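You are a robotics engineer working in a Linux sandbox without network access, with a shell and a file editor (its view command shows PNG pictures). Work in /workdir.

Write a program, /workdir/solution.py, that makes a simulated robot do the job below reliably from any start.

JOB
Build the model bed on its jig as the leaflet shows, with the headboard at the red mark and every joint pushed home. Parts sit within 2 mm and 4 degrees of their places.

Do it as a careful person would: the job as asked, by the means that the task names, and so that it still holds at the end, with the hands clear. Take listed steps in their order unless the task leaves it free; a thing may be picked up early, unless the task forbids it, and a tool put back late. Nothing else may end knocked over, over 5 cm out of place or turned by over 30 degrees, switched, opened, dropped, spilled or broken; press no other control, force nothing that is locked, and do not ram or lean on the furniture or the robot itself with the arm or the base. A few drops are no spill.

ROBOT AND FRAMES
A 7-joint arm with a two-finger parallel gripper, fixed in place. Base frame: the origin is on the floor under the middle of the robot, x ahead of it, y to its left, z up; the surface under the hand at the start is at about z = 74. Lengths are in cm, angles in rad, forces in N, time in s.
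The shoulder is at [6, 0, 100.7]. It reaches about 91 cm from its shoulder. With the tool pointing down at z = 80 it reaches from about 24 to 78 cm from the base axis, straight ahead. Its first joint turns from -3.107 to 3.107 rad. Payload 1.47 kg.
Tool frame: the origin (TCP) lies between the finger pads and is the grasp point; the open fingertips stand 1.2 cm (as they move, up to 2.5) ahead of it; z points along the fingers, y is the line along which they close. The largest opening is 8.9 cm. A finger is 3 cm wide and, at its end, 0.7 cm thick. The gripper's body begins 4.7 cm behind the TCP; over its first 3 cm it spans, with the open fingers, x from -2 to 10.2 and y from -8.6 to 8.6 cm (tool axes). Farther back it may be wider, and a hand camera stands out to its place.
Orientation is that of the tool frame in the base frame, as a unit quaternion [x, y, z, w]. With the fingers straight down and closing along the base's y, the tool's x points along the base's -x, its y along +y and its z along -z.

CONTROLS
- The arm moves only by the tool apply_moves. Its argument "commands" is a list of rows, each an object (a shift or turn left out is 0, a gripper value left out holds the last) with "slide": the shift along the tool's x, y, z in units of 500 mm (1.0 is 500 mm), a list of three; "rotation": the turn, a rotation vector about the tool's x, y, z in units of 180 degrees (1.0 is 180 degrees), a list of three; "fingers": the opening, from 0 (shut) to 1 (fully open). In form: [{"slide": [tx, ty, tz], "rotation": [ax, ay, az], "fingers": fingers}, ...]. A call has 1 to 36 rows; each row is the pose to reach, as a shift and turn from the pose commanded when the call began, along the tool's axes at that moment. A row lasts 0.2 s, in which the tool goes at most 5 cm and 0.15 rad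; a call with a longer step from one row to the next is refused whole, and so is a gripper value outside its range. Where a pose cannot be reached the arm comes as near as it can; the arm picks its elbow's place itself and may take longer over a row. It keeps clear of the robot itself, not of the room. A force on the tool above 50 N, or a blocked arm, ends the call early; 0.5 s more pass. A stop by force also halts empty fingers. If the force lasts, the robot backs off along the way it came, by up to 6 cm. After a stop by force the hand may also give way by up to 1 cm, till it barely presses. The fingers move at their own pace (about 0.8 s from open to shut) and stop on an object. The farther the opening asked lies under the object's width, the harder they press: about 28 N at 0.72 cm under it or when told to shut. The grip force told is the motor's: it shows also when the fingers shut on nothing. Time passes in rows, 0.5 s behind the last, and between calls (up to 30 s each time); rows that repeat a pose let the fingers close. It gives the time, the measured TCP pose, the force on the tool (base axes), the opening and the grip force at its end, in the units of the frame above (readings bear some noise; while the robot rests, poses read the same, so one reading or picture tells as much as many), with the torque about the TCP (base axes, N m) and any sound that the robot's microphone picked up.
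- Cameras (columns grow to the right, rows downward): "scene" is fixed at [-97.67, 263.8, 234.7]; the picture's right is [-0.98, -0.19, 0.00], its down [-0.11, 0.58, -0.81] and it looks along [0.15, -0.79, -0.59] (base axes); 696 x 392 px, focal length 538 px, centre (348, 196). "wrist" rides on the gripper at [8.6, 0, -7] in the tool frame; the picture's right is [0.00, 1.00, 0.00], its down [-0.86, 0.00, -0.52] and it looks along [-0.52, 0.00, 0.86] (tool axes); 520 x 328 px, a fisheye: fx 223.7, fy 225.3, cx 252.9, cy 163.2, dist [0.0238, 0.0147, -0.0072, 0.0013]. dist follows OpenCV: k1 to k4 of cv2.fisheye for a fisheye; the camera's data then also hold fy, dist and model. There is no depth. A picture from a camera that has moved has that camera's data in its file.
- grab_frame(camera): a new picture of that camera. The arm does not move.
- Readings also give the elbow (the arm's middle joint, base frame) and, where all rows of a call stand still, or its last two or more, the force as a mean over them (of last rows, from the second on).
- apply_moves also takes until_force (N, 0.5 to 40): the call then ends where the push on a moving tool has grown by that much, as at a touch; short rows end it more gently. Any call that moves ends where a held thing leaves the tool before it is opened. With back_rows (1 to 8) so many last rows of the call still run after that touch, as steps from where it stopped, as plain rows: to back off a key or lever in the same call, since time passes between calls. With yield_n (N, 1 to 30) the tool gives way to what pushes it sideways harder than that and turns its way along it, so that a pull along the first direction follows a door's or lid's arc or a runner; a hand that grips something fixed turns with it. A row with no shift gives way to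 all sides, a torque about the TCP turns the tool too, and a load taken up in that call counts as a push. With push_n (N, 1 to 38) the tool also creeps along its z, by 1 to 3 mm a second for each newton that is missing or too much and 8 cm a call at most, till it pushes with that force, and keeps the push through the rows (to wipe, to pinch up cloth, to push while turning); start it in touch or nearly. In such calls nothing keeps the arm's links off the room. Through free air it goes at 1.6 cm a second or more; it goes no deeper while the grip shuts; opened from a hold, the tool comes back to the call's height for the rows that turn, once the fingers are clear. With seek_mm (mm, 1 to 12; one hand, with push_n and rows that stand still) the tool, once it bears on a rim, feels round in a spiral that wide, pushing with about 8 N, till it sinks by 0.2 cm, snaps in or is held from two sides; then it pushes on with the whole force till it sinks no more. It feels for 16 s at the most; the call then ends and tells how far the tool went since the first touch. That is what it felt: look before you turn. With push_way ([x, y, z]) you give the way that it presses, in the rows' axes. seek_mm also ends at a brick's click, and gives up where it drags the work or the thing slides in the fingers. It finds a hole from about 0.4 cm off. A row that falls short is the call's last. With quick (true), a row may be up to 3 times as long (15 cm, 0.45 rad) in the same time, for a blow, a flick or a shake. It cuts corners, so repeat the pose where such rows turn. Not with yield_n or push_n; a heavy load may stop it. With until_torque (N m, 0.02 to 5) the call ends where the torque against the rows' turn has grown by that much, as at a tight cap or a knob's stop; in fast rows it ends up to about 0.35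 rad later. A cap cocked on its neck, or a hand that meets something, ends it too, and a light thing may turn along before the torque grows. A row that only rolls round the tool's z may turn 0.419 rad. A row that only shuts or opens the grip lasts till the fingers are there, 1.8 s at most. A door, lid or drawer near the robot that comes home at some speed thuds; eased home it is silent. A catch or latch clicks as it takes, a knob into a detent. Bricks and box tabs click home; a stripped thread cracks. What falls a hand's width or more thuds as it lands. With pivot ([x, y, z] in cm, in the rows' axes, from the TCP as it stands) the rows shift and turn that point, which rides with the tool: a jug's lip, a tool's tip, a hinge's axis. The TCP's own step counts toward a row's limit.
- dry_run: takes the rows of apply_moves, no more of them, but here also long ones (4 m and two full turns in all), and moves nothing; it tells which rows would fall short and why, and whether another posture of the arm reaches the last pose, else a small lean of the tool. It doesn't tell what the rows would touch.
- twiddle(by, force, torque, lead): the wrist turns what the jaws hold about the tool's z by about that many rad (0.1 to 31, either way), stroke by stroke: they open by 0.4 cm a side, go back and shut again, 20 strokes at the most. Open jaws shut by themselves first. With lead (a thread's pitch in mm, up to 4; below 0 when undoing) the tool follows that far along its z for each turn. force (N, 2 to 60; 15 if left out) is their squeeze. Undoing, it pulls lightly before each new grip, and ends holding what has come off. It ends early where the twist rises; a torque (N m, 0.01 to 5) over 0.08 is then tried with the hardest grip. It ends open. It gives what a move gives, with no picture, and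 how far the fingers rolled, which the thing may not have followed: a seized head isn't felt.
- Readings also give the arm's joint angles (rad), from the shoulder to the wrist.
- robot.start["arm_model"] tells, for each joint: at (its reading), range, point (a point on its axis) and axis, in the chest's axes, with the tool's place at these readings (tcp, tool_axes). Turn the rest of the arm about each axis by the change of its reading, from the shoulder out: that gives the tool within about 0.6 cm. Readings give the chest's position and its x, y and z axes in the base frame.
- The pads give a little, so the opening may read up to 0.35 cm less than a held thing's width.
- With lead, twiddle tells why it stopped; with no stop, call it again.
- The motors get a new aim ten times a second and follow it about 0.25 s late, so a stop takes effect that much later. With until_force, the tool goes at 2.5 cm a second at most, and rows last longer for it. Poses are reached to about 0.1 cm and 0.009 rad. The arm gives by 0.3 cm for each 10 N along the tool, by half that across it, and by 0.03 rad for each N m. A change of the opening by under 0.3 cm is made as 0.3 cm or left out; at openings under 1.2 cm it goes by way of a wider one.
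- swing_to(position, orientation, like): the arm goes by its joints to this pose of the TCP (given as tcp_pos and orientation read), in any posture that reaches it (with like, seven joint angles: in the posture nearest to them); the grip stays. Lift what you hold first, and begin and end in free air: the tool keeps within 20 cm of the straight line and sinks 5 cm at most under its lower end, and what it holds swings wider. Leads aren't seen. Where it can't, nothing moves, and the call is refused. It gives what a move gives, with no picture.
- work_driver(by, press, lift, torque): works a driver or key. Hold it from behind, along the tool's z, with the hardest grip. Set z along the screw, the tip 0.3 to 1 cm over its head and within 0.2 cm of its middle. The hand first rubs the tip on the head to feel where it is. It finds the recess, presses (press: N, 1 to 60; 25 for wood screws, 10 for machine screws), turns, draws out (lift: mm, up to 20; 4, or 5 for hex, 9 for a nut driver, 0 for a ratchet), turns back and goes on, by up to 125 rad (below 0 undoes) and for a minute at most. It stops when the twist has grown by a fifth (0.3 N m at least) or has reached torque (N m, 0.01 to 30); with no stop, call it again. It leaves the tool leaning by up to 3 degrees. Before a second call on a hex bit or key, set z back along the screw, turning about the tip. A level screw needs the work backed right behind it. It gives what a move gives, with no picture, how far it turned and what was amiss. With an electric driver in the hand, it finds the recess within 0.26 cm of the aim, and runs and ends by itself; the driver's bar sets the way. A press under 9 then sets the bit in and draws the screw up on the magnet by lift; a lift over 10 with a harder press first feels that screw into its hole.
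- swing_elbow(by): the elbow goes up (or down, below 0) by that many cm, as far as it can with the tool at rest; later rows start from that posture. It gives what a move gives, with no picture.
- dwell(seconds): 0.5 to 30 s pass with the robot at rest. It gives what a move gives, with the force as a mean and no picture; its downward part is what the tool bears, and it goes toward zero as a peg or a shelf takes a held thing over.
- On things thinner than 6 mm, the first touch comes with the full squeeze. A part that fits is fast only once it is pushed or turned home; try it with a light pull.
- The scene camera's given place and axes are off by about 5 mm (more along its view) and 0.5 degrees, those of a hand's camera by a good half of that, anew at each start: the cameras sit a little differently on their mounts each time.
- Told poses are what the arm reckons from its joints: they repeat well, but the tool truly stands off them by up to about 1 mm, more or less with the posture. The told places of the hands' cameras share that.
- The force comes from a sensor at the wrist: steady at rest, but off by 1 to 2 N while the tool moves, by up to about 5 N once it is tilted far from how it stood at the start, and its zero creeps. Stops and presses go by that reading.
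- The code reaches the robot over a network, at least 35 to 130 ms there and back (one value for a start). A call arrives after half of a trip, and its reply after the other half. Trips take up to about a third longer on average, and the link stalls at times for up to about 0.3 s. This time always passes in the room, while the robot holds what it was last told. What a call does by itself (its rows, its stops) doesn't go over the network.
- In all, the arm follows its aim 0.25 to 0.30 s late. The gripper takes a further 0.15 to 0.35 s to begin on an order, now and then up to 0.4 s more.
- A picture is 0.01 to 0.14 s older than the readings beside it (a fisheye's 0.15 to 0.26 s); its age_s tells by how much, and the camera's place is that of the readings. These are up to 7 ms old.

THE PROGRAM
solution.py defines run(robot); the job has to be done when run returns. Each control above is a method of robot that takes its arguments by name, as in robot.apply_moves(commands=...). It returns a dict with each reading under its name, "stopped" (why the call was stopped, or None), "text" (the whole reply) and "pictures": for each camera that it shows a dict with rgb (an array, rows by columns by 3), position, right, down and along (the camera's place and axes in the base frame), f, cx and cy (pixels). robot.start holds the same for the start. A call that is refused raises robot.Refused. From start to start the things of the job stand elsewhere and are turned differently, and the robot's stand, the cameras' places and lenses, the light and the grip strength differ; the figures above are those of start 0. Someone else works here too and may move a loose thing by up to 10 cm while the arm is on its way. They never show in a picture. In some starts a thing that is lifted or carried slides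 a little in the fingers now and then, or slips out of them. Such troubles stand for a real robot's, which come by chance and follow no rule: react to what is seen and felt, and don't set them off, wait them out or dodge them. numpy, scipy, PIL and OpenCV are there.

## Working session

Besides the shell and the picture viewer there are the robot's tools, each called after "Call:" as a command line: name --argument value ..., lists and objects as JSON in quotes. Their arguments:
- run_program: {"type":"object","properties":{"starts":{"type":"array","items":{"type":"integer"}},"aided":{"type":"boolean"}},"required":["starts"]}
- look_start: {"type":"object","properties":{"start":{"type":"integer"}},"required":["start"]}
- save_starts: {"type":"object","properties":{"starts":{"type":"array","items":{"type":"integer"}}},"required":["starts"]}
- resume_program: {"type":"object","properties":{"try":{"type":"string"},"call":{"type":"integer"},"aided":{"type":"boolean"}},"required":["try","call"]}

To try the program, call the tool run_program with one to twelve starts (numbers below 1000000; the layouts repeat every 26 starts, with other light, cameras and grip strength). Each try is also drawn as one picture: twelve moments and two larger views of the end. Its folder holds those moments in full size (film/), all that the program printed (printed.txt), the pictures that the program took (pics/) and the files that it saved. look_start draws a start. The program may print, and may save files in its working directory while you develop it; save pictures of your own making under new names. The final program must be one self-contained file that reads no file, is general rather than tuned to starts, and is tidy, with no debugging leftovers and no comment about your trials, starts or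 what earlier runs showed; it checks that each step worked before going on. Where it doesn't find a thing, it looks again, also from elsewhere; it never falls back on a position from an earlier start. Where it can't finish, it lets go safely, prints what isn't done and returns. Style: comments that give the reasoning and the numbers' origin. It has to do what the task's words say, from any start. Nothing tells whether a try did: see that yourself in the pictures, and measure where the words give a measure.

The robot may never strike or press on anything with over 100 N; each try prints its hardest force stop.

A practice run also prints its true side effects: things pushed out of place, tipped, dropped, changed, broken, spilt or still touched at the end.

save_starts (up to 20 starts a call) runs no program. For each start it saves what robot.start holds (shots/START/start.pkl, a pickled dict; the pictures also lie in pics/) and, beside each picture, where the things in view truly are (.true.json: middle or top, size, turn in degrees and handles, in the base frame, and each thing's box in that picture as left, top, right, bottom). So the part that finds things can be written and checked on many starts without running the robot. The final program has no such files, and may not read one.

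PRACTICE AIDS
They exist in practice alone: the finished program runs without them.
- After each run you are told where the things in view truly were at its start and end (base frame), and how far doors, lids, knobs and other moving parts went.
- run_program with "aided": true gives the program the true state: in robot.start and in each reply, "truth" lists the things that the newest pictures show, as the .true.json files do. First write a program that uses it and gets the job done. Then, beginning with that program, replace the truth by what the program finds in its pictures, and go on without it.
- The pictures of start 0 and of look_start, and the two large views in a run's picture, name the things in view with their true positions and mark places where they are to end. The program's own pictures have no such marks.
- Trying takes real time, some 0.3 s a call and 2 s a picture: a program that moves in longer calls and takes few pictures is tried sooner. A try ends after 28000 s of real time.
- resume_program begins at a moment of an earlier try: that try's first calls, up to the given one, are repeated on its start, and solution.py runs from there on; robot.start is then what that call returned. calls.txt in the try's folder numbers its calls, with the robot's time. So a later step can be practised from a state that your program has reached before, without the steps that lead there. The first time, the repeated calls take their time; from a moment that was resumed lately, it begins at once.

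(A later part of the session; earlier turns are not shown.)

```bash
cd /workdir && cat dev/src/10_geom.py dev/src/20_parts.py
```

```text
import collections
import functools
import itertools

import cv2
import numpy as np
from numpy.linalg import inv as inverse
from scipy.spatial.transform import Rotation


# ----------------------------------------------------------------------------------------------
# Rigid transforms: 4 x 4 matrices, lengths in cm, angles in rad
# ----------------------------------------------------------------------------------------------

def frame(axes=np.eye(3), origin=(0, 0, 0)):
    pose = np.eye(4)
    pose[:3, :3], pose[:3, 3] = axes, origin
    return pose


def shift(x=0.0, y=0.0, z=0.0):
    return frame(origin=(x, y, z))


def turn(x=0.0, y=0.0, z=0.0):
    return frame(Rotation.from_rotvec((x, y, z)).as_matrix())


def carry(pose, points):
    return np.asarray(points, float) @ pose[:3, :3].T + pose[:3, 3]


def twist(pose):
    """Shift and rotation vector of a transform, as six numbers."""
    return np.r_[pose[:3, 3], Rotation.from_matrix(pose[:3, :3]).as_rotvec()]


def untwist(six):
    return shift(*six[:3]) @ turn(*six[3:])


def unit(vectors):
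    vectors = np.asarray(vectors, float)
    return vectors / (np.linalg.norm(vectors, axis=-1, keepdims=True) + 1e-12)


def wrap(angle):
    return (angle + np.pi) % (2 * np.pi) - np.pi


def corners(low, high):
    return np.array(list(itertools.product(*zip(low, high))), float)


def lattice(low, high, spacing):
    """Points on the faces of a box."""
    ticks = [np.linspace(a, b, int(np.ceil((b - a) / spacing)) + 1) for a, b in zip(low, high)]
    points = np.stack(np.meshgrid(*ticks), -1).reshape(-1, 3)
    return points[(np.isclose(points, low) | np.isclose(points, high)).any(1)]


QUARTER_TURNS = sorted(np.round(Rotation.create_group("O").as_matrix()) + 0.0, key=lambda axes: -np.trace(axes))


def tool_pose(position, yaw, lean=0.0):
    """The tool with its camera side towards yaw; lean swings the fingertips that way too."""
    return shift(*position) @ turn(z=yaw) @ turn(y=-lean) @ turn(x=np.pi)


# ----------------------------------------------------------------------------------------------
# The kit. Sizes are measured on the parts. A part's frame has its origin in the middle of its
# underside as it sits in the bed, x along it and z up; one-sided pockets open towards +y.
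# ----------------------------------------------------------------------------------------------

class Shape:
    """A block with rectangular cuts: its solid cells, and points along its edges."""

    SPACING = 0.3

    def __init__(self, wood, size, cuts=()):
        self.wood, self.size = wood, np.array(size, float)
        self.low, self.high = self.size * (-0.5, -0.5, 0), self.size * (0.5, 0.5, 1)
        self.centre = (self.low + self.high) / 2
        cuts = [np.clip(np.array(cut, float).T, self.low, self.high) for cut in cuts]
        planes = [np.unique(np.round([self.low[a], self.high[a], *(v for c in cuts for v in c[:, a])], 4))
                  for a in range(3)]
        middles = np.stack(np.meshgrid(*[(p[1:] + p[:-1]) / 2 for p in planes], indexing="ij"), -1)
        solid = np.ones(middles.shape[:3], bool)
        for low, high in cuts:
            solid &= ~((middles > low) & (middles < high)).all(-1)
        self.cells = self._cells(planes, solid)
        self.points, self.tangents = self._edges(planes, solid)
        # The quarter turns, sorted by how the part then looks; the first lot leaves it as it is.
        looks = {}
        for axes in QUARTER_TURNS:
            look = np.round((self.points - self.centre) @ axes.T, 3)
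            looks.setdefault(frozenset(map(tuple, look)), []).append(frame(axes) @ shift(*-self.centre))
        self.attitudes = [same[0] for same in looks.values()]
        self.symmetries = [shift(*self.centre) @ pose for pose in next(iter(looks.values()))]

    def solid(self, points):
        points = points[..., None, :]
        return ((points > self.cells[:, 0]) & (points < self.cells[:, 1])).all(-1).any(-1)

    def extent(self, pose):
        return np.abs(pose[:3, :3]) @ self.size

    @staticmethod
    def _cells(planes, solid):
        """The solid as few boxes, each grown along x, y and z in turn."""
        left, cells = solid.copy(), []
        while left.any():
            low = np.argwhere(left)[0]
            high = low + 1
            for axis in range(3):
                while high[axis] < solid.shape[axis]:
                    wider = high + np.eye(3, dtype=int)[axis]
                    if not solid[tuple(map(slice, low, wider))].all():
                        break
                    high = wider
            left[tuple(map(slice, low, high))] = False
            cells.append([[planes[a][index[a]] for a in range(3)] for index in (low, high)])
        return np.array(cells)

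    def _edges(self, planes, solid):
        """A grid line is an edge where one or three of the four cells round it are solid."""
        points, tangents = [], []
        for a in range(3):
            b, c = (a + 1) % 3, (a + 2) % 3
            grid = np.pad(solid, 1).transpose(a, b, c).astype(int)
            around = grid[:, :-1, :-1] + grid[:, 1:, :-1] + grid[:, :-1, 1:] + grid[:, 1:, 1:]
            for i, j, k in np.argwhere(around % 2):
                start, end = planes[a][i - 1], planes[a][i]
                count = max(1, round((end - start) / self.SPACING))
                for share in (np.arange(count) + 0.5) / count:
                    points.append(np.roll([start + share * (end - start), planes[b][j], planes[c][k]], a))
                    tangents.append(np.eye(3)[a])
        return np.array(points), np.array(tangents)


def about(middle, width):
    return middle - width / 2, middle + width / 2


THROUGH = (-99, 99)
SLOT = 1.29                 # every slot for a 1.2 cm rail: under half a millimetre of play a side
LEG_X, LEG_Y = 11.5, 8.5    # the legs, from the middle of the jig; x points to the red mark
MARK_X = 13.7
POST_Y = 5.5
SLAT_PITCH = 3.8
POCKET_FLOOR = 1.0          # above the bench

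LAPS = [(about(x, SLOT), THROUGH, (-1, 1.3)) for x in (-LEG_Y, LEG_Y)]
BEAM_POCKET = [(about(0, SLOT), (-0.11, 1), (0.6, 9))]
WAISTS = [(about(x, 2.1), y, THROUGH) for x in (-POST_Y, POST_Y) for y in ((-1, -0.4), (0.4, 1))]
SHAPES = {
    "jig": Shape("pale", (29.6, 22.6, 1.8),
                 [(about(x, 3.3), about(y, 3.3), (POCKET_FLOOR, 9))
                  for x in (-LEG_X, LEG_X) for y in (-LEG_Y, LEG_Y)]),
    "leg": Shape("cherry", (3.2, 3.2, 5.6),
                 [(about(0, SLOT), THROUGH, (3, 9)), (THROUGH, about(0, SLOT), (3, 9))]),
    "side rail": Shape("cherry", (28.2, 1.2, 2.6),
                       [(about(x, SLOT), THROUGH, (1.3, 9)) for x in (-LEG_X, LEG_X)]
                       + [(about(k * SLAT_PITCH, 1.7), (-0.11, 1), (2, 9)) for k in range(-2, 3)]),
    "foot rail": Shape("cherry", (22.2, 1.2, 2.6), LAPS + BEAM_POCKET),
    "head rail": Shape("cherry", (22.2, 1.2, 2.6), LAPS + BEAM_POCKET
                       + [(about(x, 2.1), THROUGH, (2, 9)) for x in (-POST_Y, POST_Y)]),
    "beam": Shape("pale", (23.1, 1.2, 1.4)),
    "slat": Shape("pale", (17.1, 1.6, 1.0)),
    "post": Shape("cherry", (2.0, 2.4, 11.2),
                  [(THROUGH, about(0, SLOT), (-1, 1.8)), (THROUGH, about(0, 0.88), (3.4, 99))]),
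    "cherry plank": Shape("cherry", (20.6, 1.2, 2.4), WAISTS),
    "dark plank": Shape("dark", (20.6, 1.2, 2.4), WAISTS),
    "cap": Shape("cherry", (21.6, 3.4, 1.4), [(about(x, 2.1), about(0, 2.5), (-1, 0.6)) for x in (-POST_Y, POST_Y)]),
}


class Step:
    """A step of the leaflet: the part, its seat on the jig, and how far it slides in."""

    def __init__(self, name, kind, seat, entry):
        self.name, self.kind, self.seat, self.entry = name, kind, seat, entry


RAIL_Z = POCKET_FLOOR + 3.0
ACROSS = turn(z=np.pi / 2)

STEPS = (
    [Step(f"{side} {end} leg", "leg", shift(x, y, POCKET_FLOOR), 1.8 - POCKET_FLOOR)
     for side, y in (("right", -LEG_Y), ("left", LEG_Y)) for end, x in (("foot", -LEG_X), ("head", LEG_X))]
    + [Step("right side rail", "side rail", shift(0, -LEG_Y, RAIL_Z), 2.6),
       Step("left side rail", "side rail", shift(0, LEG_Y, RAIL_Z) @ turn(z=np.pi), 2.6),
       Step("foot rail", "foot rail", shift(-LEG_X, 0, RAIL_Z) @ inverse(ACROSS), 2.6),
       Step("head rail", "head rail", shift(LEG_X, 0, RAIL_Z) @ ACROSS, 2.6),
       Step("centre beam", "beam", shift(0, 0, RAIL_Z + 0.6), 2.0)]
    + [Step(f"slat {k + 3}", "slat", shift(k * SLAT_PITCH, 0, RAIL_Z + 2.0) @ ACROSS, 0.6) for k in range(-2, 3)]
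    + [Step(f"{side} post", "post", shift(LEG_X, y, RAIL_Z + 0.2) @ ACROSS, 2.4)
       for side, y in (("right", -POST_Y), ("left", POST_Y))]
    + [Step(f"plank {k + 1}", f"{wood} plank", shift(LEG_X, 0, RAIL_Z + 3.6 + 2.4 * k) @ ACROSS, 7.8 - 2.4 * k)
       for k, wood in enumerate(("cherry", "dark", "cherry"))]
    + [Step("cap", "cap", shift(LEG_X, 0, RAIL_Z + 10.8) @ ACROSS, 0.6)])


class Thing:
    """One piece of the kit and where it is believed to be."""

    def __init__(self, kind, pose):
        self.kind, self.shape, self.pose = kind, SHAPES[kind], pose
        self.blocked_grips = []

    @property
    def centre(self):
        return carry(self.pose, self.shape.centre)

    @property
    def lengthwise(self):
        return self.pose[:3, self.shape.size.argmax()]

    def corners(self):
        return carry(self.pose, corners(self.shape.low, self.shape.high))

    def distance(self, points):
        """From the points to the thing's outer block."""
        local = carry(inverse(self.pose), points)
        return np.linalg.norm(local - np.clip(local, self.shape.low, self.shape.high), axis=-1)

    def hides(self, points, eye):
        """Which of the points it hides from the eye."""
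        back = inverse(self.pose)
        start = carry(back, points)
        rate = 1 / (carry(back, eye) - start + 1e-9)

        def inside(low, high, start, rate):
            one, two = (low - start) * rate, (high - start) * rate
            return np.maximum(one, two).min(-1).clip(max=1) - np.minimum(one, two).max(-1).clip(min=0)

        # A sight line has to run through wood for a little way: a point on an edge only grazes it.
        hidden = inside(self.shape.low, self.shape.high, start, rate) > 2e-3
        cells = self.shape.cells
        if len(cells) > 1 and hidden.any():
            depth = inside(cells[:, 0], cells[:, 1], start[hidden, None], rate[hidden, None])
            hidden[hidden] = (depth > 2e-3).any(1)
        return hidden
```

```bash
cd /workdir && cat dev/src/30_vision.py
```

```text
# ----------------------------------------------------------------------------------------------
# Seeing: the wrist camera, and fitting the parts' edges to its pictures
# ----------------------------------------------------------------------------------------------

FULL_OPENING = 8.88


def tip_reach(opening):
    """How far the fingertips stand ahead of the TCP: they swing on 5.5 cm links, from the given
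    1.2 cm when open to the given 2.5 cm when nearly shut."""
    return np.sqrt(5.5 ** 2 - (3.55 - (FULL_OPENING - opening) / 2) ** 2) - 3.0


def finger_boxes(opening):
    """Pad, rib, knuckle and links of both fingers, as (low, high) in the tool frame."""
    tip, inner = tip_reach(opening), opening / 2
    boxes = []
    for half_width, thick, first, last in ((1.5, 0.7, 0, 4), (0.7, 1.2, 1.8, 4), (1.9, 2.2, 4, 7)):
        for side in (-1, 1):
            near, far = sorted((side * inner, side * (inner + thick)))
            boxes.append(((-half_width, near, tip - last), (half_width, far, tip - first)))
    return boxes


class Camera:
    """The fisheye and its place on the tool."""

    def __init__(self, picture, tool):
        self.focal = np.array([picture["f"], picture["fy"]])
        self.middle = np.array([picture["cx"], picture["cy"]])
        self.bend = np.r_[np.array(picture["dist"])[::-1], 1]
        axes = np.array([picture["right"], picture["down"], picture["along"]]).T
        self.told = inverse(tool) @ frame(Rotation.from_matrix(axes).as_matrix(), picture["position"])
        self.mount = self.told.copy()

    def project(self, local):
        radius = np.hypot(local[..., 0], local[..., 1]) + 1e-9
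        angle = np.minimum(np.arctan2(radius, local[..., 2]), 1.6)
        scale = angle * np.polyval(self.bend, angle ** 2) / radius
        return local[..., :2] * scale[..., None] * self.focal + self.middle

    def rays(self, pixels):
        flat = (pixels - self.middle) / self.focal
        angle = radius = np.linalg.norm(flat, axis=-1, keepdims=True) + 1e-9
        for _ in range(8):
            angle = radius / np.polyval(self.bend, angle ** 2)
        return np.concatenate([flat / radius * np.sin(angle), np.cos(angle)], -1)


class View:
    """A picture, the tool's pose when it was taken, and which pixels show the room."""

    def __init__(self, camera, rgb, tool, opening):
        self.camera, self.tool, self.opening = camera, tool.copy(), opening
        self.image = rgb.astype(np.float32)
        self.slack = np.zeros(6)    # fitted error of the tool's reading, in the camera's axes
        blocked = np.zeros(rgb.shape[:2], np.uint8)
        for low, high in finger_boxes(opening):
            outline = camera.project(carry(inverse(camera.mount), corners(low, high)))
            cv2.fillConvexPoly(blocked, cv2.convexHull(np.round(outline).astype(np.int32)), 1)
        rows, columns = np.indices(blocked.shape)
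        # The image circle ends 1.13 focal lengths out; links and housing fill the lowest rows.
        across, down = (columns - camera.middle[0]) / camera.focal[0], (rows - camera.middle[1]) / camera.focal[1]
        blocked[(np.hypot(across, down) > 1.12) | (down > 0.58)] = 1
        blocked[(down > 0.4) & (np.abs(across) > opening / 22) & (np.abs(across) < 0.8)] = 1
        blocked[[0, -1]] = blocked[:, [0, -1]] = 1
        self.free = cv2.dilate(blocked, np.ones((7, 7), np.uint8)) == 0

    @property
    def pose(self):
        return self.tool @ self.camera.mount @ untwist(self.slack)

    def pixels(self, points):
        return self.camera.project(carry(inverse(self.pose), points))

    def shows(self, pixels):
        index = np.clip(np.round(pixels).astype(int), 0, np.array(self.free.shape[::-1]) - 1)
        return self.free[index[..., 1], index[..., 0]]

    def colours(self, pixels, how=cv2.INTER_LINEAR):
        """The picture at a two-dimensional array of pixels."""
        return cv2.remap(self.image, pixels.astype(np.float32), None, how, borderMode=cv2.BORDER_REPLICATE)

    def visible(self, points, scene):
        seen = self.shows(self.pixels(points))
        eye = self.pose[:3, 3]
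        for thing in scene:
            if seen.any():
                seen[seen] = ~thing.hides(points[seen], eye)
        return seen

    def edges(self, points, tangents, reach):
        """Look across each edge point, up to reach pixels to both sides, for the colour step that
        is most likely it. Gives the pixels found, their distances and how clear the steps are."""
        pixels = self.pixels(points)
        along = self.pixels(points + 0.01 * tangents) - pixels
        end_on = np.linalg.norm(along, axis=1) < 0.025
        along = unit(along)
        across = along[:, ::-1] * (-1, 1)
        offsets = np.arange(-reach - 1, reach + 1.01, 0.5)
        line = pixels[:, None] + offsets[:, None] * across[:, None]
        profile = sum(self.colours(line + k * along[:, None], cv2.INTER_CUBIC) for k in (-1.2, 0, 1.2)) / 3
        # Steps count against the local brightness, so that shadow and exposure do not matter.
        steps = np.linalg.norm(profile[:, 2:] - profile[:, :-2], axis=2)
        steps /= np.linalg.norm(profile.mean(1), axis=1, keepdims=True) + 20
        peak, offsets = steps[:, 1:-1], offsets[2:-2]
        score = np.where((peak >= steps[:, :-2]) & (peak > steps[:, 2:]), peak * np.exp(-0.5 * (offsets / reach) ** 2), 0)
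        best = np.arange(len(points)), score.argmax(1)
        # The lens blurs light, not pixel values, which draws a step 0.2 pixels to its dark side.
        light = np.abs(profile) ** 1.7
        light = np.linalg.norm(light[:, 2:] - light[:, :-2], axis=2)
        before, middle, after = (light[best[0], best[1] + k] for k in range(3))
        offset = offsets[best[1]] + np.clip(0.25 * (before - after) / np.minimum(before - 2 * middle + after, -1e-9), -0.5, 0.5)
        # Wood grain makes steps of about 0.02 per pixel, a good edge 0.1 or more.
        clarity = np.where((score[best] > 0.02) & ~end_on, np.minimum(peak[best] / 0.1, 1), 0)
        return pixels + offset[:, None] * across, offset, clarity


class Body:
    """Things that a fit moves as one. The give is how far they may be off (one standard deviation
    for each of three shifts and three turns) about the anchor, along the anchor's axes."""

    def __init__(self, things, give, anchor=None):
        self.things, self.give = things, np.array(give, float)
        self.anchor = shift(*things[0].centre) if anchor is None else anchor
        self.moved = np.zeros(6)
        self.origins = [thing.pose for thing in things]

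    def nudge(self, step):
        self.moved += step
        motion = self.anchor @ untwist(self.moved) @ inverse(self.anchor)
        for thing, origin in zip(self.things, self.origins):
            thing.pose = motion @ origin


def sightings(view, thing, scene):
    """The thing's edge points that the view should show, and their directions."""
    points = carry(thing.pose, thing.shape.points)
    seen = view.visible(points, scene)
    return points[seen], thing.shape.tangents[seen] @ thing.pose[:3, :3].T


def fit(views, bodies, scene, reaches, calibrate=False):
    """Move the bodies till their edges lie on those in the views: one robust Gauss-Newton step
    for each search reach (pixels). With calibrate, the camera's mount and the errors of the
    tool's readings are fitted too. Returns each body's remaining standard deviations."""
    camera = views[0].camera
    give = [body.give for body in bodies]
    if calibrate:
        # The mount is told to about 3 mm and 0.3 degrees; readings differ by some 0.3 mm.
        give += [(0.4,) * 3 + (0.006,) * 3] + [(0.03,) * 3 + (0.001,) * 3] * len(views)
    stiffness = 1 / np.concatenate(give) ** 2
    mount_index = 6 * len(bodies)
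    sighted = {}
    for round_, reach in enumerate(reaches):
        normal, slope = np.diag(stiffness), np.zeros(len(stiffness))
        for v, view in enumerate(views):
            eye = view.pose
            for b, body in enumerate(bodies):
                for thing in body.things:
                    if round_ % 3 == 0:
                        sighted[v, thing] = view.visible(carry(thing.pose, thing.shape.points), scene)
                    seen = sighted[v, thing]
                    if not seen.any():
                        continue
                    points = carry(thing.pose, thing.shape.points[seen])
                    tangents = thing.shape.tangents[seen] @ thing.pose[:3, :3].T
                    found, _, clarity = view.edges(points, tangents, reach)
                    # The miss, in pixels, of each point from the plane through the found edge.
                    sight = points - eye[:3, 3]
                    plane = unit(np.cross(camera.rays(found) @ eye[:3, :3].T, tangents))
                    plane *= camera.focal[0] / np.linalg.norm(sight, axis=1, keepdims=True)
                    miss = (plane * sight).sum(1)
                    weight = clarity / (1 + (miss / (reach / 4)) ** 2) ** 2
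                    axes = body.anchor[:3, :3]
                    rates = [plane @ axes, np.cross(points - body.anchor[:3, 3], plane) @ axes]
                    index = list(range(6 * b, 6 * b + 6))
                    if calibrate:
                        rates += [-plane @ eye[:3, :3], np.cross(plane, sight) @ eye[:3, :3]] * 2
                        index += [*range(mount_index, mount_index + 6),
                                  *range(mount_index + 6 * v + 6, mount_index + 6 * v + 12)]
                    rates = np.hstack(rates)
                    normal[np.ix_(index, index)] += rates.T @ (rates * weight[:, None])
                    slope[index] += rates.T @ (weight * miss)
        state = [body.moved for body in bodies]
        if calibrate:
            state += [twist(inverse(camera.told) @ camera.mount)] + [view.slack for view in views]
        step = -np.linalg.solve(normal, slope + stiffness * np.concatenate(state)).reshape(-1, 6)
        for body, part in zip(bodies, step):
            body.nudge(part)
        if calibrate:
            camera.mount = camera.mount @ untwist(step[len(bodies)])
            for view, part in zip(views, step[len(bodies) + 1:]):
                view.slack = view.slack + part
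    return np.sqrt(np.diag(np.linalg.inv(normal)))[:mount_index].reshape(-1, 6)
```

```bash
cd /workdir && cat dev/src/35_find.py
```

```text
# ----------------------------------------------------------------------------------------------
# Finding things: a plan of the bench suggests places, and the edges in the pictures decide
# ----------------------------------------------------------------------------------------------

BENCH_AREA = (20, -60), (96, 80)    # all of the bench that the arm can reach


def tints(rgb):
    """Redness, yellowness and lightness as logarithms: light and colour cast only add to them."""
    red, green, blue = np.moveaxis(np.log(rgb + 8), -1, 0)
    return np.stack([red - green, green - blue, green], -1)


class Plan:
    """The views redrawn as one picture from straight above, on a level plane."""

    CELL = 0.2

    def __init__(self, views, low, high, height):
        self.low, self.height = np.array(low, float), height
        x, y = np.meshgrid(*(np.arange(a, b, self.CELL) for a, b in zip(low, high)))
        grid = np.stack([x, y, np.full_like(x, height)], -1)
        total, weights, least_red = 0, 1e-12, np.full(x.shape, 9.0)
        for view in views:
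            sight = view.pose[:3, 3] - grid
            steep = unit(sight)[..., 2]
            pixels = view.pixels(grid)
            usable = view.shows(pixels) & (steep > 0.55)
            tint = tints(view.colours(pixels))
            weight = usable * steep ** 8
            total, weights = total + tint * weight[..., None], weights + weight
            least_red = np.where(usable, np.minimum(least_red, tint[..., 0]), least_red)
        self.seen = least_red < 9
        mean = total / weights[..., None]
        self.bare = np.median(mean[self.seen], axis=0)
        self.tint = np.where(self.seen[..., None], mean - self.bare, 0).astype(np.float32)
        self.unexplained = self.seen.astype(np.uint8)
        # A cell that looks red from every side lies in a part, not behind one.
        self.red = np.where(self.seen, least_red - self.bare[0], 0).astype(np.float32)

    def wood(self, wood):
        """About 1 on that wood and 0 on the bench. The limits lie half way between the woods'
        tints: redness 0.3 and more for cherry, 0.15 for the dark plank and 1 for the mark."""
        redness, yellowness, lightness = np.moveaxis(self.tint, -1, 0)
        if wood == "mark":
            return np.clip((redness - 0.55) / 0.3, 0, 1)
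        if wood == "cherry":
            return np.clip((self.red - 0.05) / 0.2, 0, 1)
        if wood == "dark":
            return np.clip(self.red / 0.1, 0, 1) * np.clip(-lightness / 0.4 - 1, 0, 1)
        # Pale wood is only a little lighter than the bench, so it is told from what lies round it.
        ridge = cv2.morphologyEx(cv2.blur(lightness + 1.5 * yellowness, (3, 3)), cv2.MORPH_TOPHAT, np.ones((13, 13)))
        return np.clip((ridge - 0.04) / 0.2, 0, 1) * (self.red < 0.1)

    def erase(self, thing):
        outline = np.round((thing.corners()[:, :2] - self.low) / self.CELL).astype(np.int32)
        cv2.fillConvexPoly(self.unexplained, cv2.convexHull(outline), 0)

    def bars(self, wood, length, width, count):
        """The best places for a bar of that wood and size, as (score, x, y, yaw)."""
        image = (self.wood(wood) * cv2.erode(self.unexplained, np.ones((3, 3)))).astype(np.float32)
        image = cv2.morphologyEx(image, cv2.MORPH_TOPHAT, np.ones((35, 35)))    # no part is 7 cm wide
        side = int(np.hypot(*image.shape))
        half_length, half_width = length / 2 / self.CELL, width / 2 / self.CELL

        def mean(picture, along, across, at=(0, 0)):
            box = cv2.blur(picture, (int(along) | 1, int(across) | 1))
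            return [np.roll(box, (round(k * at[1]), round(k * at[0])), (0, 1)) for k in (-1, 1)]

        best, yaws = np.zeros(image.shape, np.float32), np.zeros(image.shape)
        # From one yaw to the next, the bar's ends move by half a centimetre.
        for yaw in np.arange(0, np.pi, min(1 / length, 0.15)):
            warp = cv2.getRotationMatrix2D(np.array(image.shape[::-1]) / 2, np.degrees(yaw), 1)
            warp[:, 2] += (side - np.array(image.shape[::-1])) / 2
            level = cv2.warpAffine(image, warp, (side, side))
            inner = mean(level, 2 * half_length - 2, 2 * half_width - 2)[0]
            flanks = mean(level, 2 * half_length, 3, (0, half_width + 3))
            tips = mean(level, 7, 2 * half_width - 2, (half_length - 5, 0))
            beyond = mean(level, 3, 2 * half_width - 2, (half_length + 3, 0))
            score = (inner - np.maximum(*flanks) / 2 - np.minimum(*flanks) / 2) / 2 + (sum(tips) - sum(beyond)) / 4
            score = np.minimum(score, 1.5 * (inner - np.minimum(*flanks)))
            score = cv2.warpAffine(score, warp, image.shape[::-1], flags=cv2.WARP_INVERSE_MAP | cv2.INTER_LINEAR)
            yaws[score > best] = yaw
            best = np.maximum(best, score)
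        peaks = np.argwhere((best > 0.2) & (best == cv2.dilate(best, np.ones((9, 9)))))
        found = [(best[r, c], *(self.low + self.CELL * np.array([c, r])), yaws[r, c]) for r, c in peaks]
        return sorted(found, reverse=True)[:count]


def rests(kind, any_way=False):
    """The ways a part can lie with its longer side along x: as the kit is laid out, or on any face."""
    shape = SHAPES[kind]
    return [attitude for attitude in shape.attitudes if shape.extent(attitude)[0] >= shape.extent(attitude)[1]
            and (any_way or (abs(attitude[2, 0]) if kind == "post" else attitude[2, 2]) == 1)]


def nearest_views(views, thing, count):
    """The views that show most of the thing, largest."""
    points = carry(thing.pose, thing.shape.points[::7])

    def worth(view):
        return (view.shows(view.pixels(points)) / ((points - view.pose[:3, 3]) ** 2).sum(1)).sum()
    return sorted(views, key=worth, reverse=True)[:count]


def evidence(views, thing, scene):
    """How many of the thing's edge points lie on an edge in the views, and how many should:
    each for the edges that run along the part in the picture and for those that run across it,
    which alone show a lengthwise shift. Points that crowd closer than 2 pixels count for less."""
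    found, expected = np.zeros(2), np.zeros(2)
    for view in views:
        points, tangents = sightings(view, thing, scene)
        if len(points):
            _, offset, clarity = view.edges(points, tangents, 2)
            edge, axis = (view.pixels(points + Shape.SPACING * way) - view.pixels(points) for way in (tangents, thing.lengthwise))
            across = (np.abs((unit(edge) * unit(axis)).sum(1)) < 0.87).astype(int)
            weight = np.minimum(np.linalg.norm(edge, axis=1) / 2, 1)
            found += np.bincount(across, weight * np.sqrt(clarity) * np.exp(-0.5 * (offset / 0.7) ** 2), 2)
            expected += np.bincount(across, weight, 2)
    return found, expected


def merit(views, thing, scene):
    """The evidence beyond chance: a wrong guess meets some edge about three times in ten."""
    found, expected = evidence(views, thing, scene)
    return (found - 0.3 * expected).sum()


def borne_out(views, thing, scene):
    """A right pose meets 70 to 95 in a hundred of its edges, fewer of the short ones across."""
    found, expected = evidence(views, thing, scene)
    return found.sum() > 0.5 * expected.sum() + 5 and found[1] >= 0.35 * expected[1] - 1


def gone(views, thing, scene):
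    """Whether the views show the thing's place well, and no more of its edges than chance would."""
    found, expected = evidence(views, thing, scene)
    return expected.sum() > 100 and found.sum() < 0.38 * expected.sum()


def right_wood(views, thing, scene, bare):
    """Whether the thing's own wood shows at its place; the planks differ in nothing else. Against
    the bare bench, redness and yellowness add up to about 0.27 for the dark one and 0.5 for cherry."""
    shape, others = thing.shape, [other for other in scene if other is not thing]
    core = lattice(shape.low + 0.3, shape.high - 0.3, 0.8)
    core = carry(thing.pose, core[shape.solid(core)])
    seen = [tints(view.colours(view.pixels(core[None])))[0, view.visible(core, others)] for view in views]
    redness, yellowness, _ = np.median(np.vstack(seen + [bare]), axis=0) - bare
    if "plank" in thing.kind and (redness + yellowness < 0.39) != (shape.wood == "dark"):
        return False
    return (redness < 0.1) == (shape.wood == "pale")


def refine(views, thing, scene, give, anchor=None):
    """Fit one thing, also trying shifts along its length that are too long for a fit to catch."""
    fit(views, [Body([thing], give, anchor)], scene, (8, 6, 4, 3, 2))
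    start, scores = thing.pose, {}
    for slide in np.arange(-12, 13) * 0.125:
        thing.pose = shift(*(slide * thing.lengthwise)) @ start
        found, expected = evidence(views, thing, scene)
        # Long edges fit wherever the part is put, so for them it is the misses that tell.
        scores[slide] = (found - (0.8, 0.3) * expected).sum() - abs(slide)
    thing.pose = shift(*(max(scores, key=scores.get) * thing.lengthwise)) @ start
    fit(views, [Body([thing], give, anchor)], scene, (3, 2, 2))


LYING = (1, 1, 0.01, 0.001, 0.001, 0.1)     # the give of a part that lies on something level


def overlap(one, other):
    """Whether two things would run into each other by more than a fit can be off."""
    for a, b in ((one, other), (other, one)):
        core = carry(a.pose, a.shape.centre + (a.shape.points - a.shape.centre) * (1 - 0.6 / a.shape.size))
        if b.shape.solid(carry(inverse(b.pose), core)).any():
            return True
    return False


def search(views, plan, floor, wanted, scene, any_way=False):
    """Find the wanted kinds of part (a list, with repeats) lying at the height of floor, among
    the known things of the scene. The best borne out are taken first; their marks are then wiped
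    off the plan, so that fainter ones come up in the next pass."""
    wanted, found, tried = list(wanted), [], {}
    for thing in scene:
        if thing.corners()[:, 2].max() > floor + 0.3:
            plan.erase(thing)
    for extra in (2, 4, 8, 12):
        for kind in sorted(set(wanted)):
            shape = SHAPES[kind]
            for number, attitude in enumerate(rests(kind, any_way)):
                length, width, height = shape.extent(attitude)
                for _, x, y, yaw in plan.bars(shape.wood, length, width, wanted.count(kind) + extra):
                    key = kind, number, round(x, 1), round(y, 1)
                    if key not in tried:
                        thing = Thing(kind, shift(x, y, floor + height / 2) @ turn(z=yaw) @ attitude)
                        near = nearest_views(views, thing, 6)
                        around = [thing] + [t for t in scene + found if t.distance(thing.centre) < 20]
                        fit(near, [Body([thing], LYING)], around, (6, 5, 4, 3, 2, 2))
                        good = borne_out(near, thing, around) and right_wood(near, thing, around, plan.bare)
                        tried[key] = thing, merit(near, thing, around), good
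        for thing, _, good in sorted(tried.values(), key=lambda guess: -guess[1]):
            if good and thing.kind in wanted and not any(overlap(thing, other) for other in scene + found):
                wanted.remove(thing.kind)
                found.append(thing)
                plan.erase(thing)
    return found


def find_jig(views, bench):
    """The jig, by its red mark; fitting it also tells the camera's true place on the tool."""
    best, best_merit = None, 0
    for _, x, y, yaw in Plan(views, *BENCH_AREA, bench + SHAPES["jig"].size[2]).bars("mark", 10, 1.6, 3):
        for side in (-1, 1):
            jig = Thing("jig", shift(x, y, bench) @ turn(z=yaw + side * np.pi / 2) @ shift(x=-MARK_X))
            near = nearest_views(views, jig, 8)
            fit(near, [Body([jig], (1, 1, 0.5, 0.001, 0.001, 0.1))], [jig], (12, 10, 8, 6, 5, 4, 3))
            # Till the camera's place is known, the views disagree and the edges fit only loosely.
            found, expected = evidence(near, jig, [jig])
            if (found - 0.15 * expected).sum() > best_merit:
                best, best_merit = jig, (found - 0.15 * expected).sum()
    return best
```

```bash
cd /workdir && cat dev/src/40_arm.py dev/src/45_room.py
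```

```text
# ----------------------------------------------------------------------------------------------
# The arm
# ----------------------------------------------------------------------------------------------

class Trouble(Exception):
    """A step did not go as planned."""


class Kinematics:
    """The arm model of robot.start, for choosing grips and postures that the arm can reach."""

    def __init__(self, start):
        model = start["arm_model"]
        chest = frame(np.array(start["chest axes"], float).T, start["chest position"])
        self.rest, self.range = np.array(model["at"]), np.array(model["range"])
        self.axes = unit(np.array(model["axis"]) @ chest[:3, :3].T)
        self.points = carry(chest, model["point"])
        axes = Rotation.from_matrix(np.array(model["tool_axes"]).T).as_matrix()
        self.tool = chest @ frame(axes, model["tcp"])
        self.shoulder = self.points[1]
        self.length = np.linalg.norm(np.diff(self.points[1::2], axis=0), axis=1).sum()
        self.wrist = carry(inverse(self.tool), self.points[5])

    def forward(self, joints):
        turns = Rotation.from_rotvec(self.axes * (joints - self.rest)[:, None]).as_matrix()
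        pose, axes, points = np.eye(4), [], []
        for rot, axis, point in zip(turns, self.axes, self.points):
            axes.append(pose[:3, :3] @ axis)
            points.append(carry(pose, point))
            pose = pose @ frame(rot, point - rot @ point)
        return pose @ self.tool, np.array(axes), np.array(points)

    def bearing(self, position):
        return np.arctan2(position[..., 1] - self.shoulder[1], position[..., 0] - self.shoulder[0])

    def spare(self, pose):
        """How much farther the arm could stretch. The wrist joint lies on a circle round the tool's z."""
        x, y, z = np.einsum("...ij,...i->j...", pose[..., :3, :3], self.shoulder - pose[..., :3, 3])
        return self.length - np.hypot(np.hypot(x, y) - np.hypot(*self.wrist[:2]), z - self.wrist[2])

    def swivel(self, pose):
        """The tool's yaw, counted from the direction away from the shoulder. Joint 7 is at
        about minus this, so it must never pass through half a turn."""
        return wrap(np.arctan2(pose[..., 0, 1], -pose[..., 1, 1]) - self.bearing(pose[..., :3, 3]))

    def solve(self, pose, joints=None):
        """Joint angles for a tool pose, in the plain elbow-up posture unless others are given
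        to start from; None if there are none."""
        if joints is None:
            joints = [self.bearing(pose[:3, 3]), 0.5, 0, 1.6, 0, 1.0, -self.swivel(pose)]
        joints = np.array(joints, float)
        for _ in range(40):
            now, axes, points = self.forward(joints)
            # 30 cm of shift weigh as much as 1 rad of turn.
            error = np.r_[(pose[:3, 3] - now[:3, 3]) / 30, twist(pose @ inverse(now))[3:]]
            if np.abs(error).max() < 5e-4:
                return joints
            jacobian = np.vstack([np.cross(axes, now[:3, 3] - points).T / 30, axes.T])
            step = jacobian.T @ np.linalg.solve(jacobian @ jacobian.T + 1e-3 * np.eye(6), error)
            step *= min(1, 0.4 / np.abs(step).max())
            joints = np.clip(joints + step, self.range[:, 0] + 0.05, self.range[:, 1] - 0.05)
        return None


class Arm:
    """Moves the tool along straight lines and keeps the newest readings."""

    def __init__(self, robot):
        self.robot = robot
        self.kinematics = Kinematics(robot.start)
        self.read(robot.start)
        self.aim = self.pose.copy()

    def read(self, reply):
        self.reply = reply
        self.pose = frame(Rotation.from_quat(reply["orientation"]).as_matrix(), reply["tcp_pos"])
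        self.force = np.array(reply["contact_force"], float)
        self.opening = reply["grip_width"]
        self.joints = np.array(reply["joint angles"], float)

    def call(self, control, **arguments):
        try:
            self.read(getattr(self.robot, control)(**arguments))
        except self.robot.Refused as refusal:
            raise Trouble(f"the robot refused a move: {refusal}") from refusal

    def follow(self, poses, opening=None, **options):
        """One row for each pose. Returns None, or why the arm stopped on the way."""
        poses = list(poses)
        while poses:
            rows, sent, origin = [], [self.aim], inverse(self.aim)
            while poses and len(rows) < 36:
                step = twist(origin @ poses[0])
                if rows and (np.linalg.norm(step[3:]) > 2.8 or np.linalg.norm(step[:3]) > 140):
                    break
                rows.append({"slide": (step[:3] / 50).tolist(), "rotation": (step[3:] / np.pi).tolist()})
                if opening is not None:
                    rows[-1]["fingers"] = float(np.clip(opening / FULL_OPENING, 0, 1))
                sent.append(poses.pop(0))
            self.call("apply_moves", commands=rows, **options)
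            why = self.reply["stopped"] or ("out of reach" if "out of reach" in self.reply["text"] else None)
            if why:
                self.aim = self.halted(sent)
                return why
            self.aim = sent[-1]
        return None

    def halted(self, sent):
        """After a stop, the pose commanded lies on the rows' line, as far along as the tool got."""
        points = np.array([pose[:3, 3] for pose in sent])
        way = unit(points[-1] - points[0])
        aim = shift(*(way * (way @ (self.pose[:3, 3] - points[0])))) @ sent[0]
        error = twist(inverse(aim) @ self.pose)
        return aim if np.abs(error[:3]).max() < 0.3 and np.abs(error[3:]).max() < 0.02 else self.pose.copy()

    def settle(self):
        """In free air the tool scatters evenly round the pose commanded, which tells where that is."""
        self.aim = self.aim @ untwist(0.5 * twist(inverse(self.aim) @ self.pose))

    def line(self, start, goal, step=4.0):
        """Poses from start to goal, within the limits of a row (5 cm, 0.15 rad). The yaw goes
        the way round that joint 7 allows."""
        kin = self.kinematics
        yaws = [kin.swivel(p) + kin.bearing(p[:3, 3]) for p in (start, goal)]
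        tilts = [turn(z=-yaw) @ frame(p[:3, :3]) for yaw, p in zip(yaws, (start, goal))]
        tilt = twist(inverse(tilts[0]) @ tilts[1])[3:]
        way = goal[:3, 3] - start[:3, 3]
        angle = abs(yaws[1] - yaws[0]) + np.linalg.norm(tilt)
        count = int(np.ceil(max(np.linalg.norm(way) / step, angle / 0.14, 1e-6)))
        return [shift(*(start[:3, 3] + k * way)) @ turn(z=yaws[0] + k * (yaws[1] - yaws[0]))
                @ tilts[0] @ turn(*(k * tilt)) for k in np.arange(1, count + 1) / count]

    def move(self, *goals, step=4.0, rest=0, **options):
        """Go through the goals and stay there for so many rows; returns like follow."""
        poses = [self.aim]
        for goal in goals:
            poses += self.line(poses[-1], goal, step)
        return self.follow(poses[1:] + poses[-1:] * rest, **options)

    def wiggle(self):
        """Under a light push straight down, go once round a circle of 1.2 mm: that eases a part
        down a lead-in, and strains one that is already home by 5 N at most."""
        circle = [shift(0.12 * np.cos(a), 0.12 * np.sin(a)) @ self.aim for a in np.arange(13) * np.pi / 6]
        self.follow([self.aim] * 3 + circle + [self.aim] * 2, push_n=8, push_way=(-self.aim[2, :3]).tolist())
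        self.aim = self.pose.copy()

    def feel_round(self):
        """Under a light push straight down, spiral out by up to 4 mm till what is held sinks."""
        self.call("apply_moves", commands=[{}] * 3, push_n=8, seek_mm=4, push_way=(-self.aim[2, :3]).tolist())
        self.aim = self.pose.copy()

    def twisting(self, poses):
        """How far from its plain posture the arm would come out of these rows. It takes the least
        joint motion for each row, as solve does; near a straight wrist that can twist it up."""
        joints, plain = self.joints, self.kinematics.solve(poses[-1])
        for pose in poses:
            joints = self.kinematics.solve(pose, joints)
            if joints is None:
                return np.inf
        return 0 if plain is None else np.abs(joints - plain).max()

    def swing(self, goal):
        """Go by the joints, into the plain posture."""
        joints = self.kinematics.solve(goal)
        if joints is None:
            raise Trouble("a pose is out of reach")
        self.call("swing_to", position=goal[:3, 3].tolist(), like=joints.tolist(),
                  orientation=Rotation.from_matrix(goal[:3, :3]).as_quat().tolist())
        self.aim = self.pose.copy()


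# ----------------------------------------------------------------------------------------------
# Keeping clear of the room
# ----------------------------------------------------------------------------------------------

@functools.lru_cache(None)
def hand_points(opening, margin):
    """The outside of the hand in the tool frame, the fingers thickened by the margin. The body
    is as given, 0.3 cm larger: links (which close in with the fingers), housing, camera and flange."""
    # A finger counts as a wedge, from its 0.7 cm end to its hinge 6 cm up and 3.2 cm out.
    x, share, up = lattice((-1.5 - margin, 0, 0), (1.5 + margin, 1, 6.8), 0.4).T
    y = opening / 2 - margin + share * (0.7 + 0.42 * up + 2 * margin)
    fingers = [np.c_[x, side * y, tip_reach(opening) - up] for side in (-1, 1)]
    links = max(5.8, 4.5 + opening / 2)
    body = [((-2.3, -links, -7.7), (2.3, links, -4.4)), ((-4.1, -5.8, -15), (4.1, 5.8, -7.7)),
            ((2.3, -4, -13), (10.7, 4, -4.4)), ((-4.5, -4.5, -20), (4.5, 4.5, -15))]
    # The wrist joint, 4.5 cm thick each way, lies 7.6 cm to any side of the tool's z.
    wrist = [(12 * np.cos(a), 12 * np.sin(a), z) for a in np.arange(0, 6.28, 0.1) for z in (-20, -25, -30)]
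    return np.vstack(fingers + [lattice(low, high, 0.9) for low, high in body] + [wrist])


class Room:
    """The height of everything on the bench, as a map."""

    CELL = 0.1

    def __init__(self, plan, jig, parts):
        """Starts from what a plan at bench height shows besides the jig and the parts."""
        self.low, self.bench = plan.low, np.float32(plan.height)
        for thing in [jig] + parts:
            plan.erase(thing)
        redness, yellowness, lightness = np.moveaxis(cv2.blur(plan.tint, (3, 3)), -1, 0)
        x = plan.low[0] + plan.CELL * np.arange(plan.seen.shape[1])
        heights = np.zeros(plan.seen.shape, np.float32)
        # Wares such as trays count as 4 cm high (the tray is 3.5). What is dark in front of the parts is the floor.
        wares = (plan.red > 0.15) | ((lightness < -1) & (x > jig.centre[0] - 15))
        for patch in self._patches(wares & (cv2.erode(plan.unexplained, np.ones((7, 7))) > 0), 15, 1):
            heights[patch] = 4
        # Leaflets stand at the back, leaning away at 60 degrees; paper is 0.12 bluer than the bench.
        for patch in self._patches((redness + yellowness < -0.085) & (lightness > -0.15) & (x > jig.centre[0] + 8), 3, 25):
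            front = np.where(patch.any(1), x[patch.argmax(1)], x[-1]).astype(np.float32)
            rise = 1 + 1.9 * (x - cv2.erode(front[:, None], np.ones((21, 1))))
            heights = np.maximum(heights, rise.clip(max=35) * np.maximum.accumulate(patch, axis=1))
        scale = plan.CELL / self.CELL
        heights = cv2.dilate(heights.astype(np.float32), np.ones((3, 3)))
        self.clutter = self.bench + cv2.resize(heights, None, fx=scale, fy=scale, interpolation=cv2.INTER_NEAREST)
        # Between the places where the kit was laid out there is surely bench.
        self.used = self._fill(np.zeros(self.clutter.shape, np.uint8), np.vstack([t.corners() for t in parts]), 1) > 0

    def _fill(self, chart, points, value):
        cells = np.round((points[:, :2] - self.low) / self.CELL).astype(np.int32)
        return cv2.fillConvexPoly(chart, cv2.convexHull(cells), value)

    @staticmethod
    def _patches(mask, speck, gap):
        """The mask as convex patches of 10 square cm or more, specks dropped and gaps bridged (cells)."""
        mask = cv2.morphologyEx(mask.astype(np.uint8), cv2.MORPH_OPEN, np.ones((speck, speck)))
        count, labels = cv2.connectedComponents(cv2.dilate(mask, np.ones((gap, gap))))
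        for label in range(1, count):
            cells = np.argwhere((labels == label) & (mask > 0))[:, ::-1].astype(np.int32)
            if len(cells) * Plan.CELL ** 2 > 10:
                yield cv2.fillConvexPoly(np.zeros_like(mask), cv2.convexHull(cells), 1) > 0

    def heights(self, things):
        heights = self.clutter.copy()
        blocks = [carry(thing.pose, corners(*cell)) for thing in things for cell in thing.shape.cells]
        for block in sorted(blocks, key=lambda block: block[:, 2].max()):
            self._fill(heights, block, block[:, 2].max())
        return np.maximum(heights, self.clutter)

    def read(self, chart, points):
        index = np.round((points[:, :2] - self.low) / self.CELL).astype(int)
        index = np.clip(index, 0, np.array(chart.shape[::-1]) - 1)
        return chart[index[:, 1], index[:, 0]]

    def headroom(self, heights, points):
        """How far the lowest of the points is above whatever is under it."""
        return (points[:, 2] - self.read(heights, points)).min()
```

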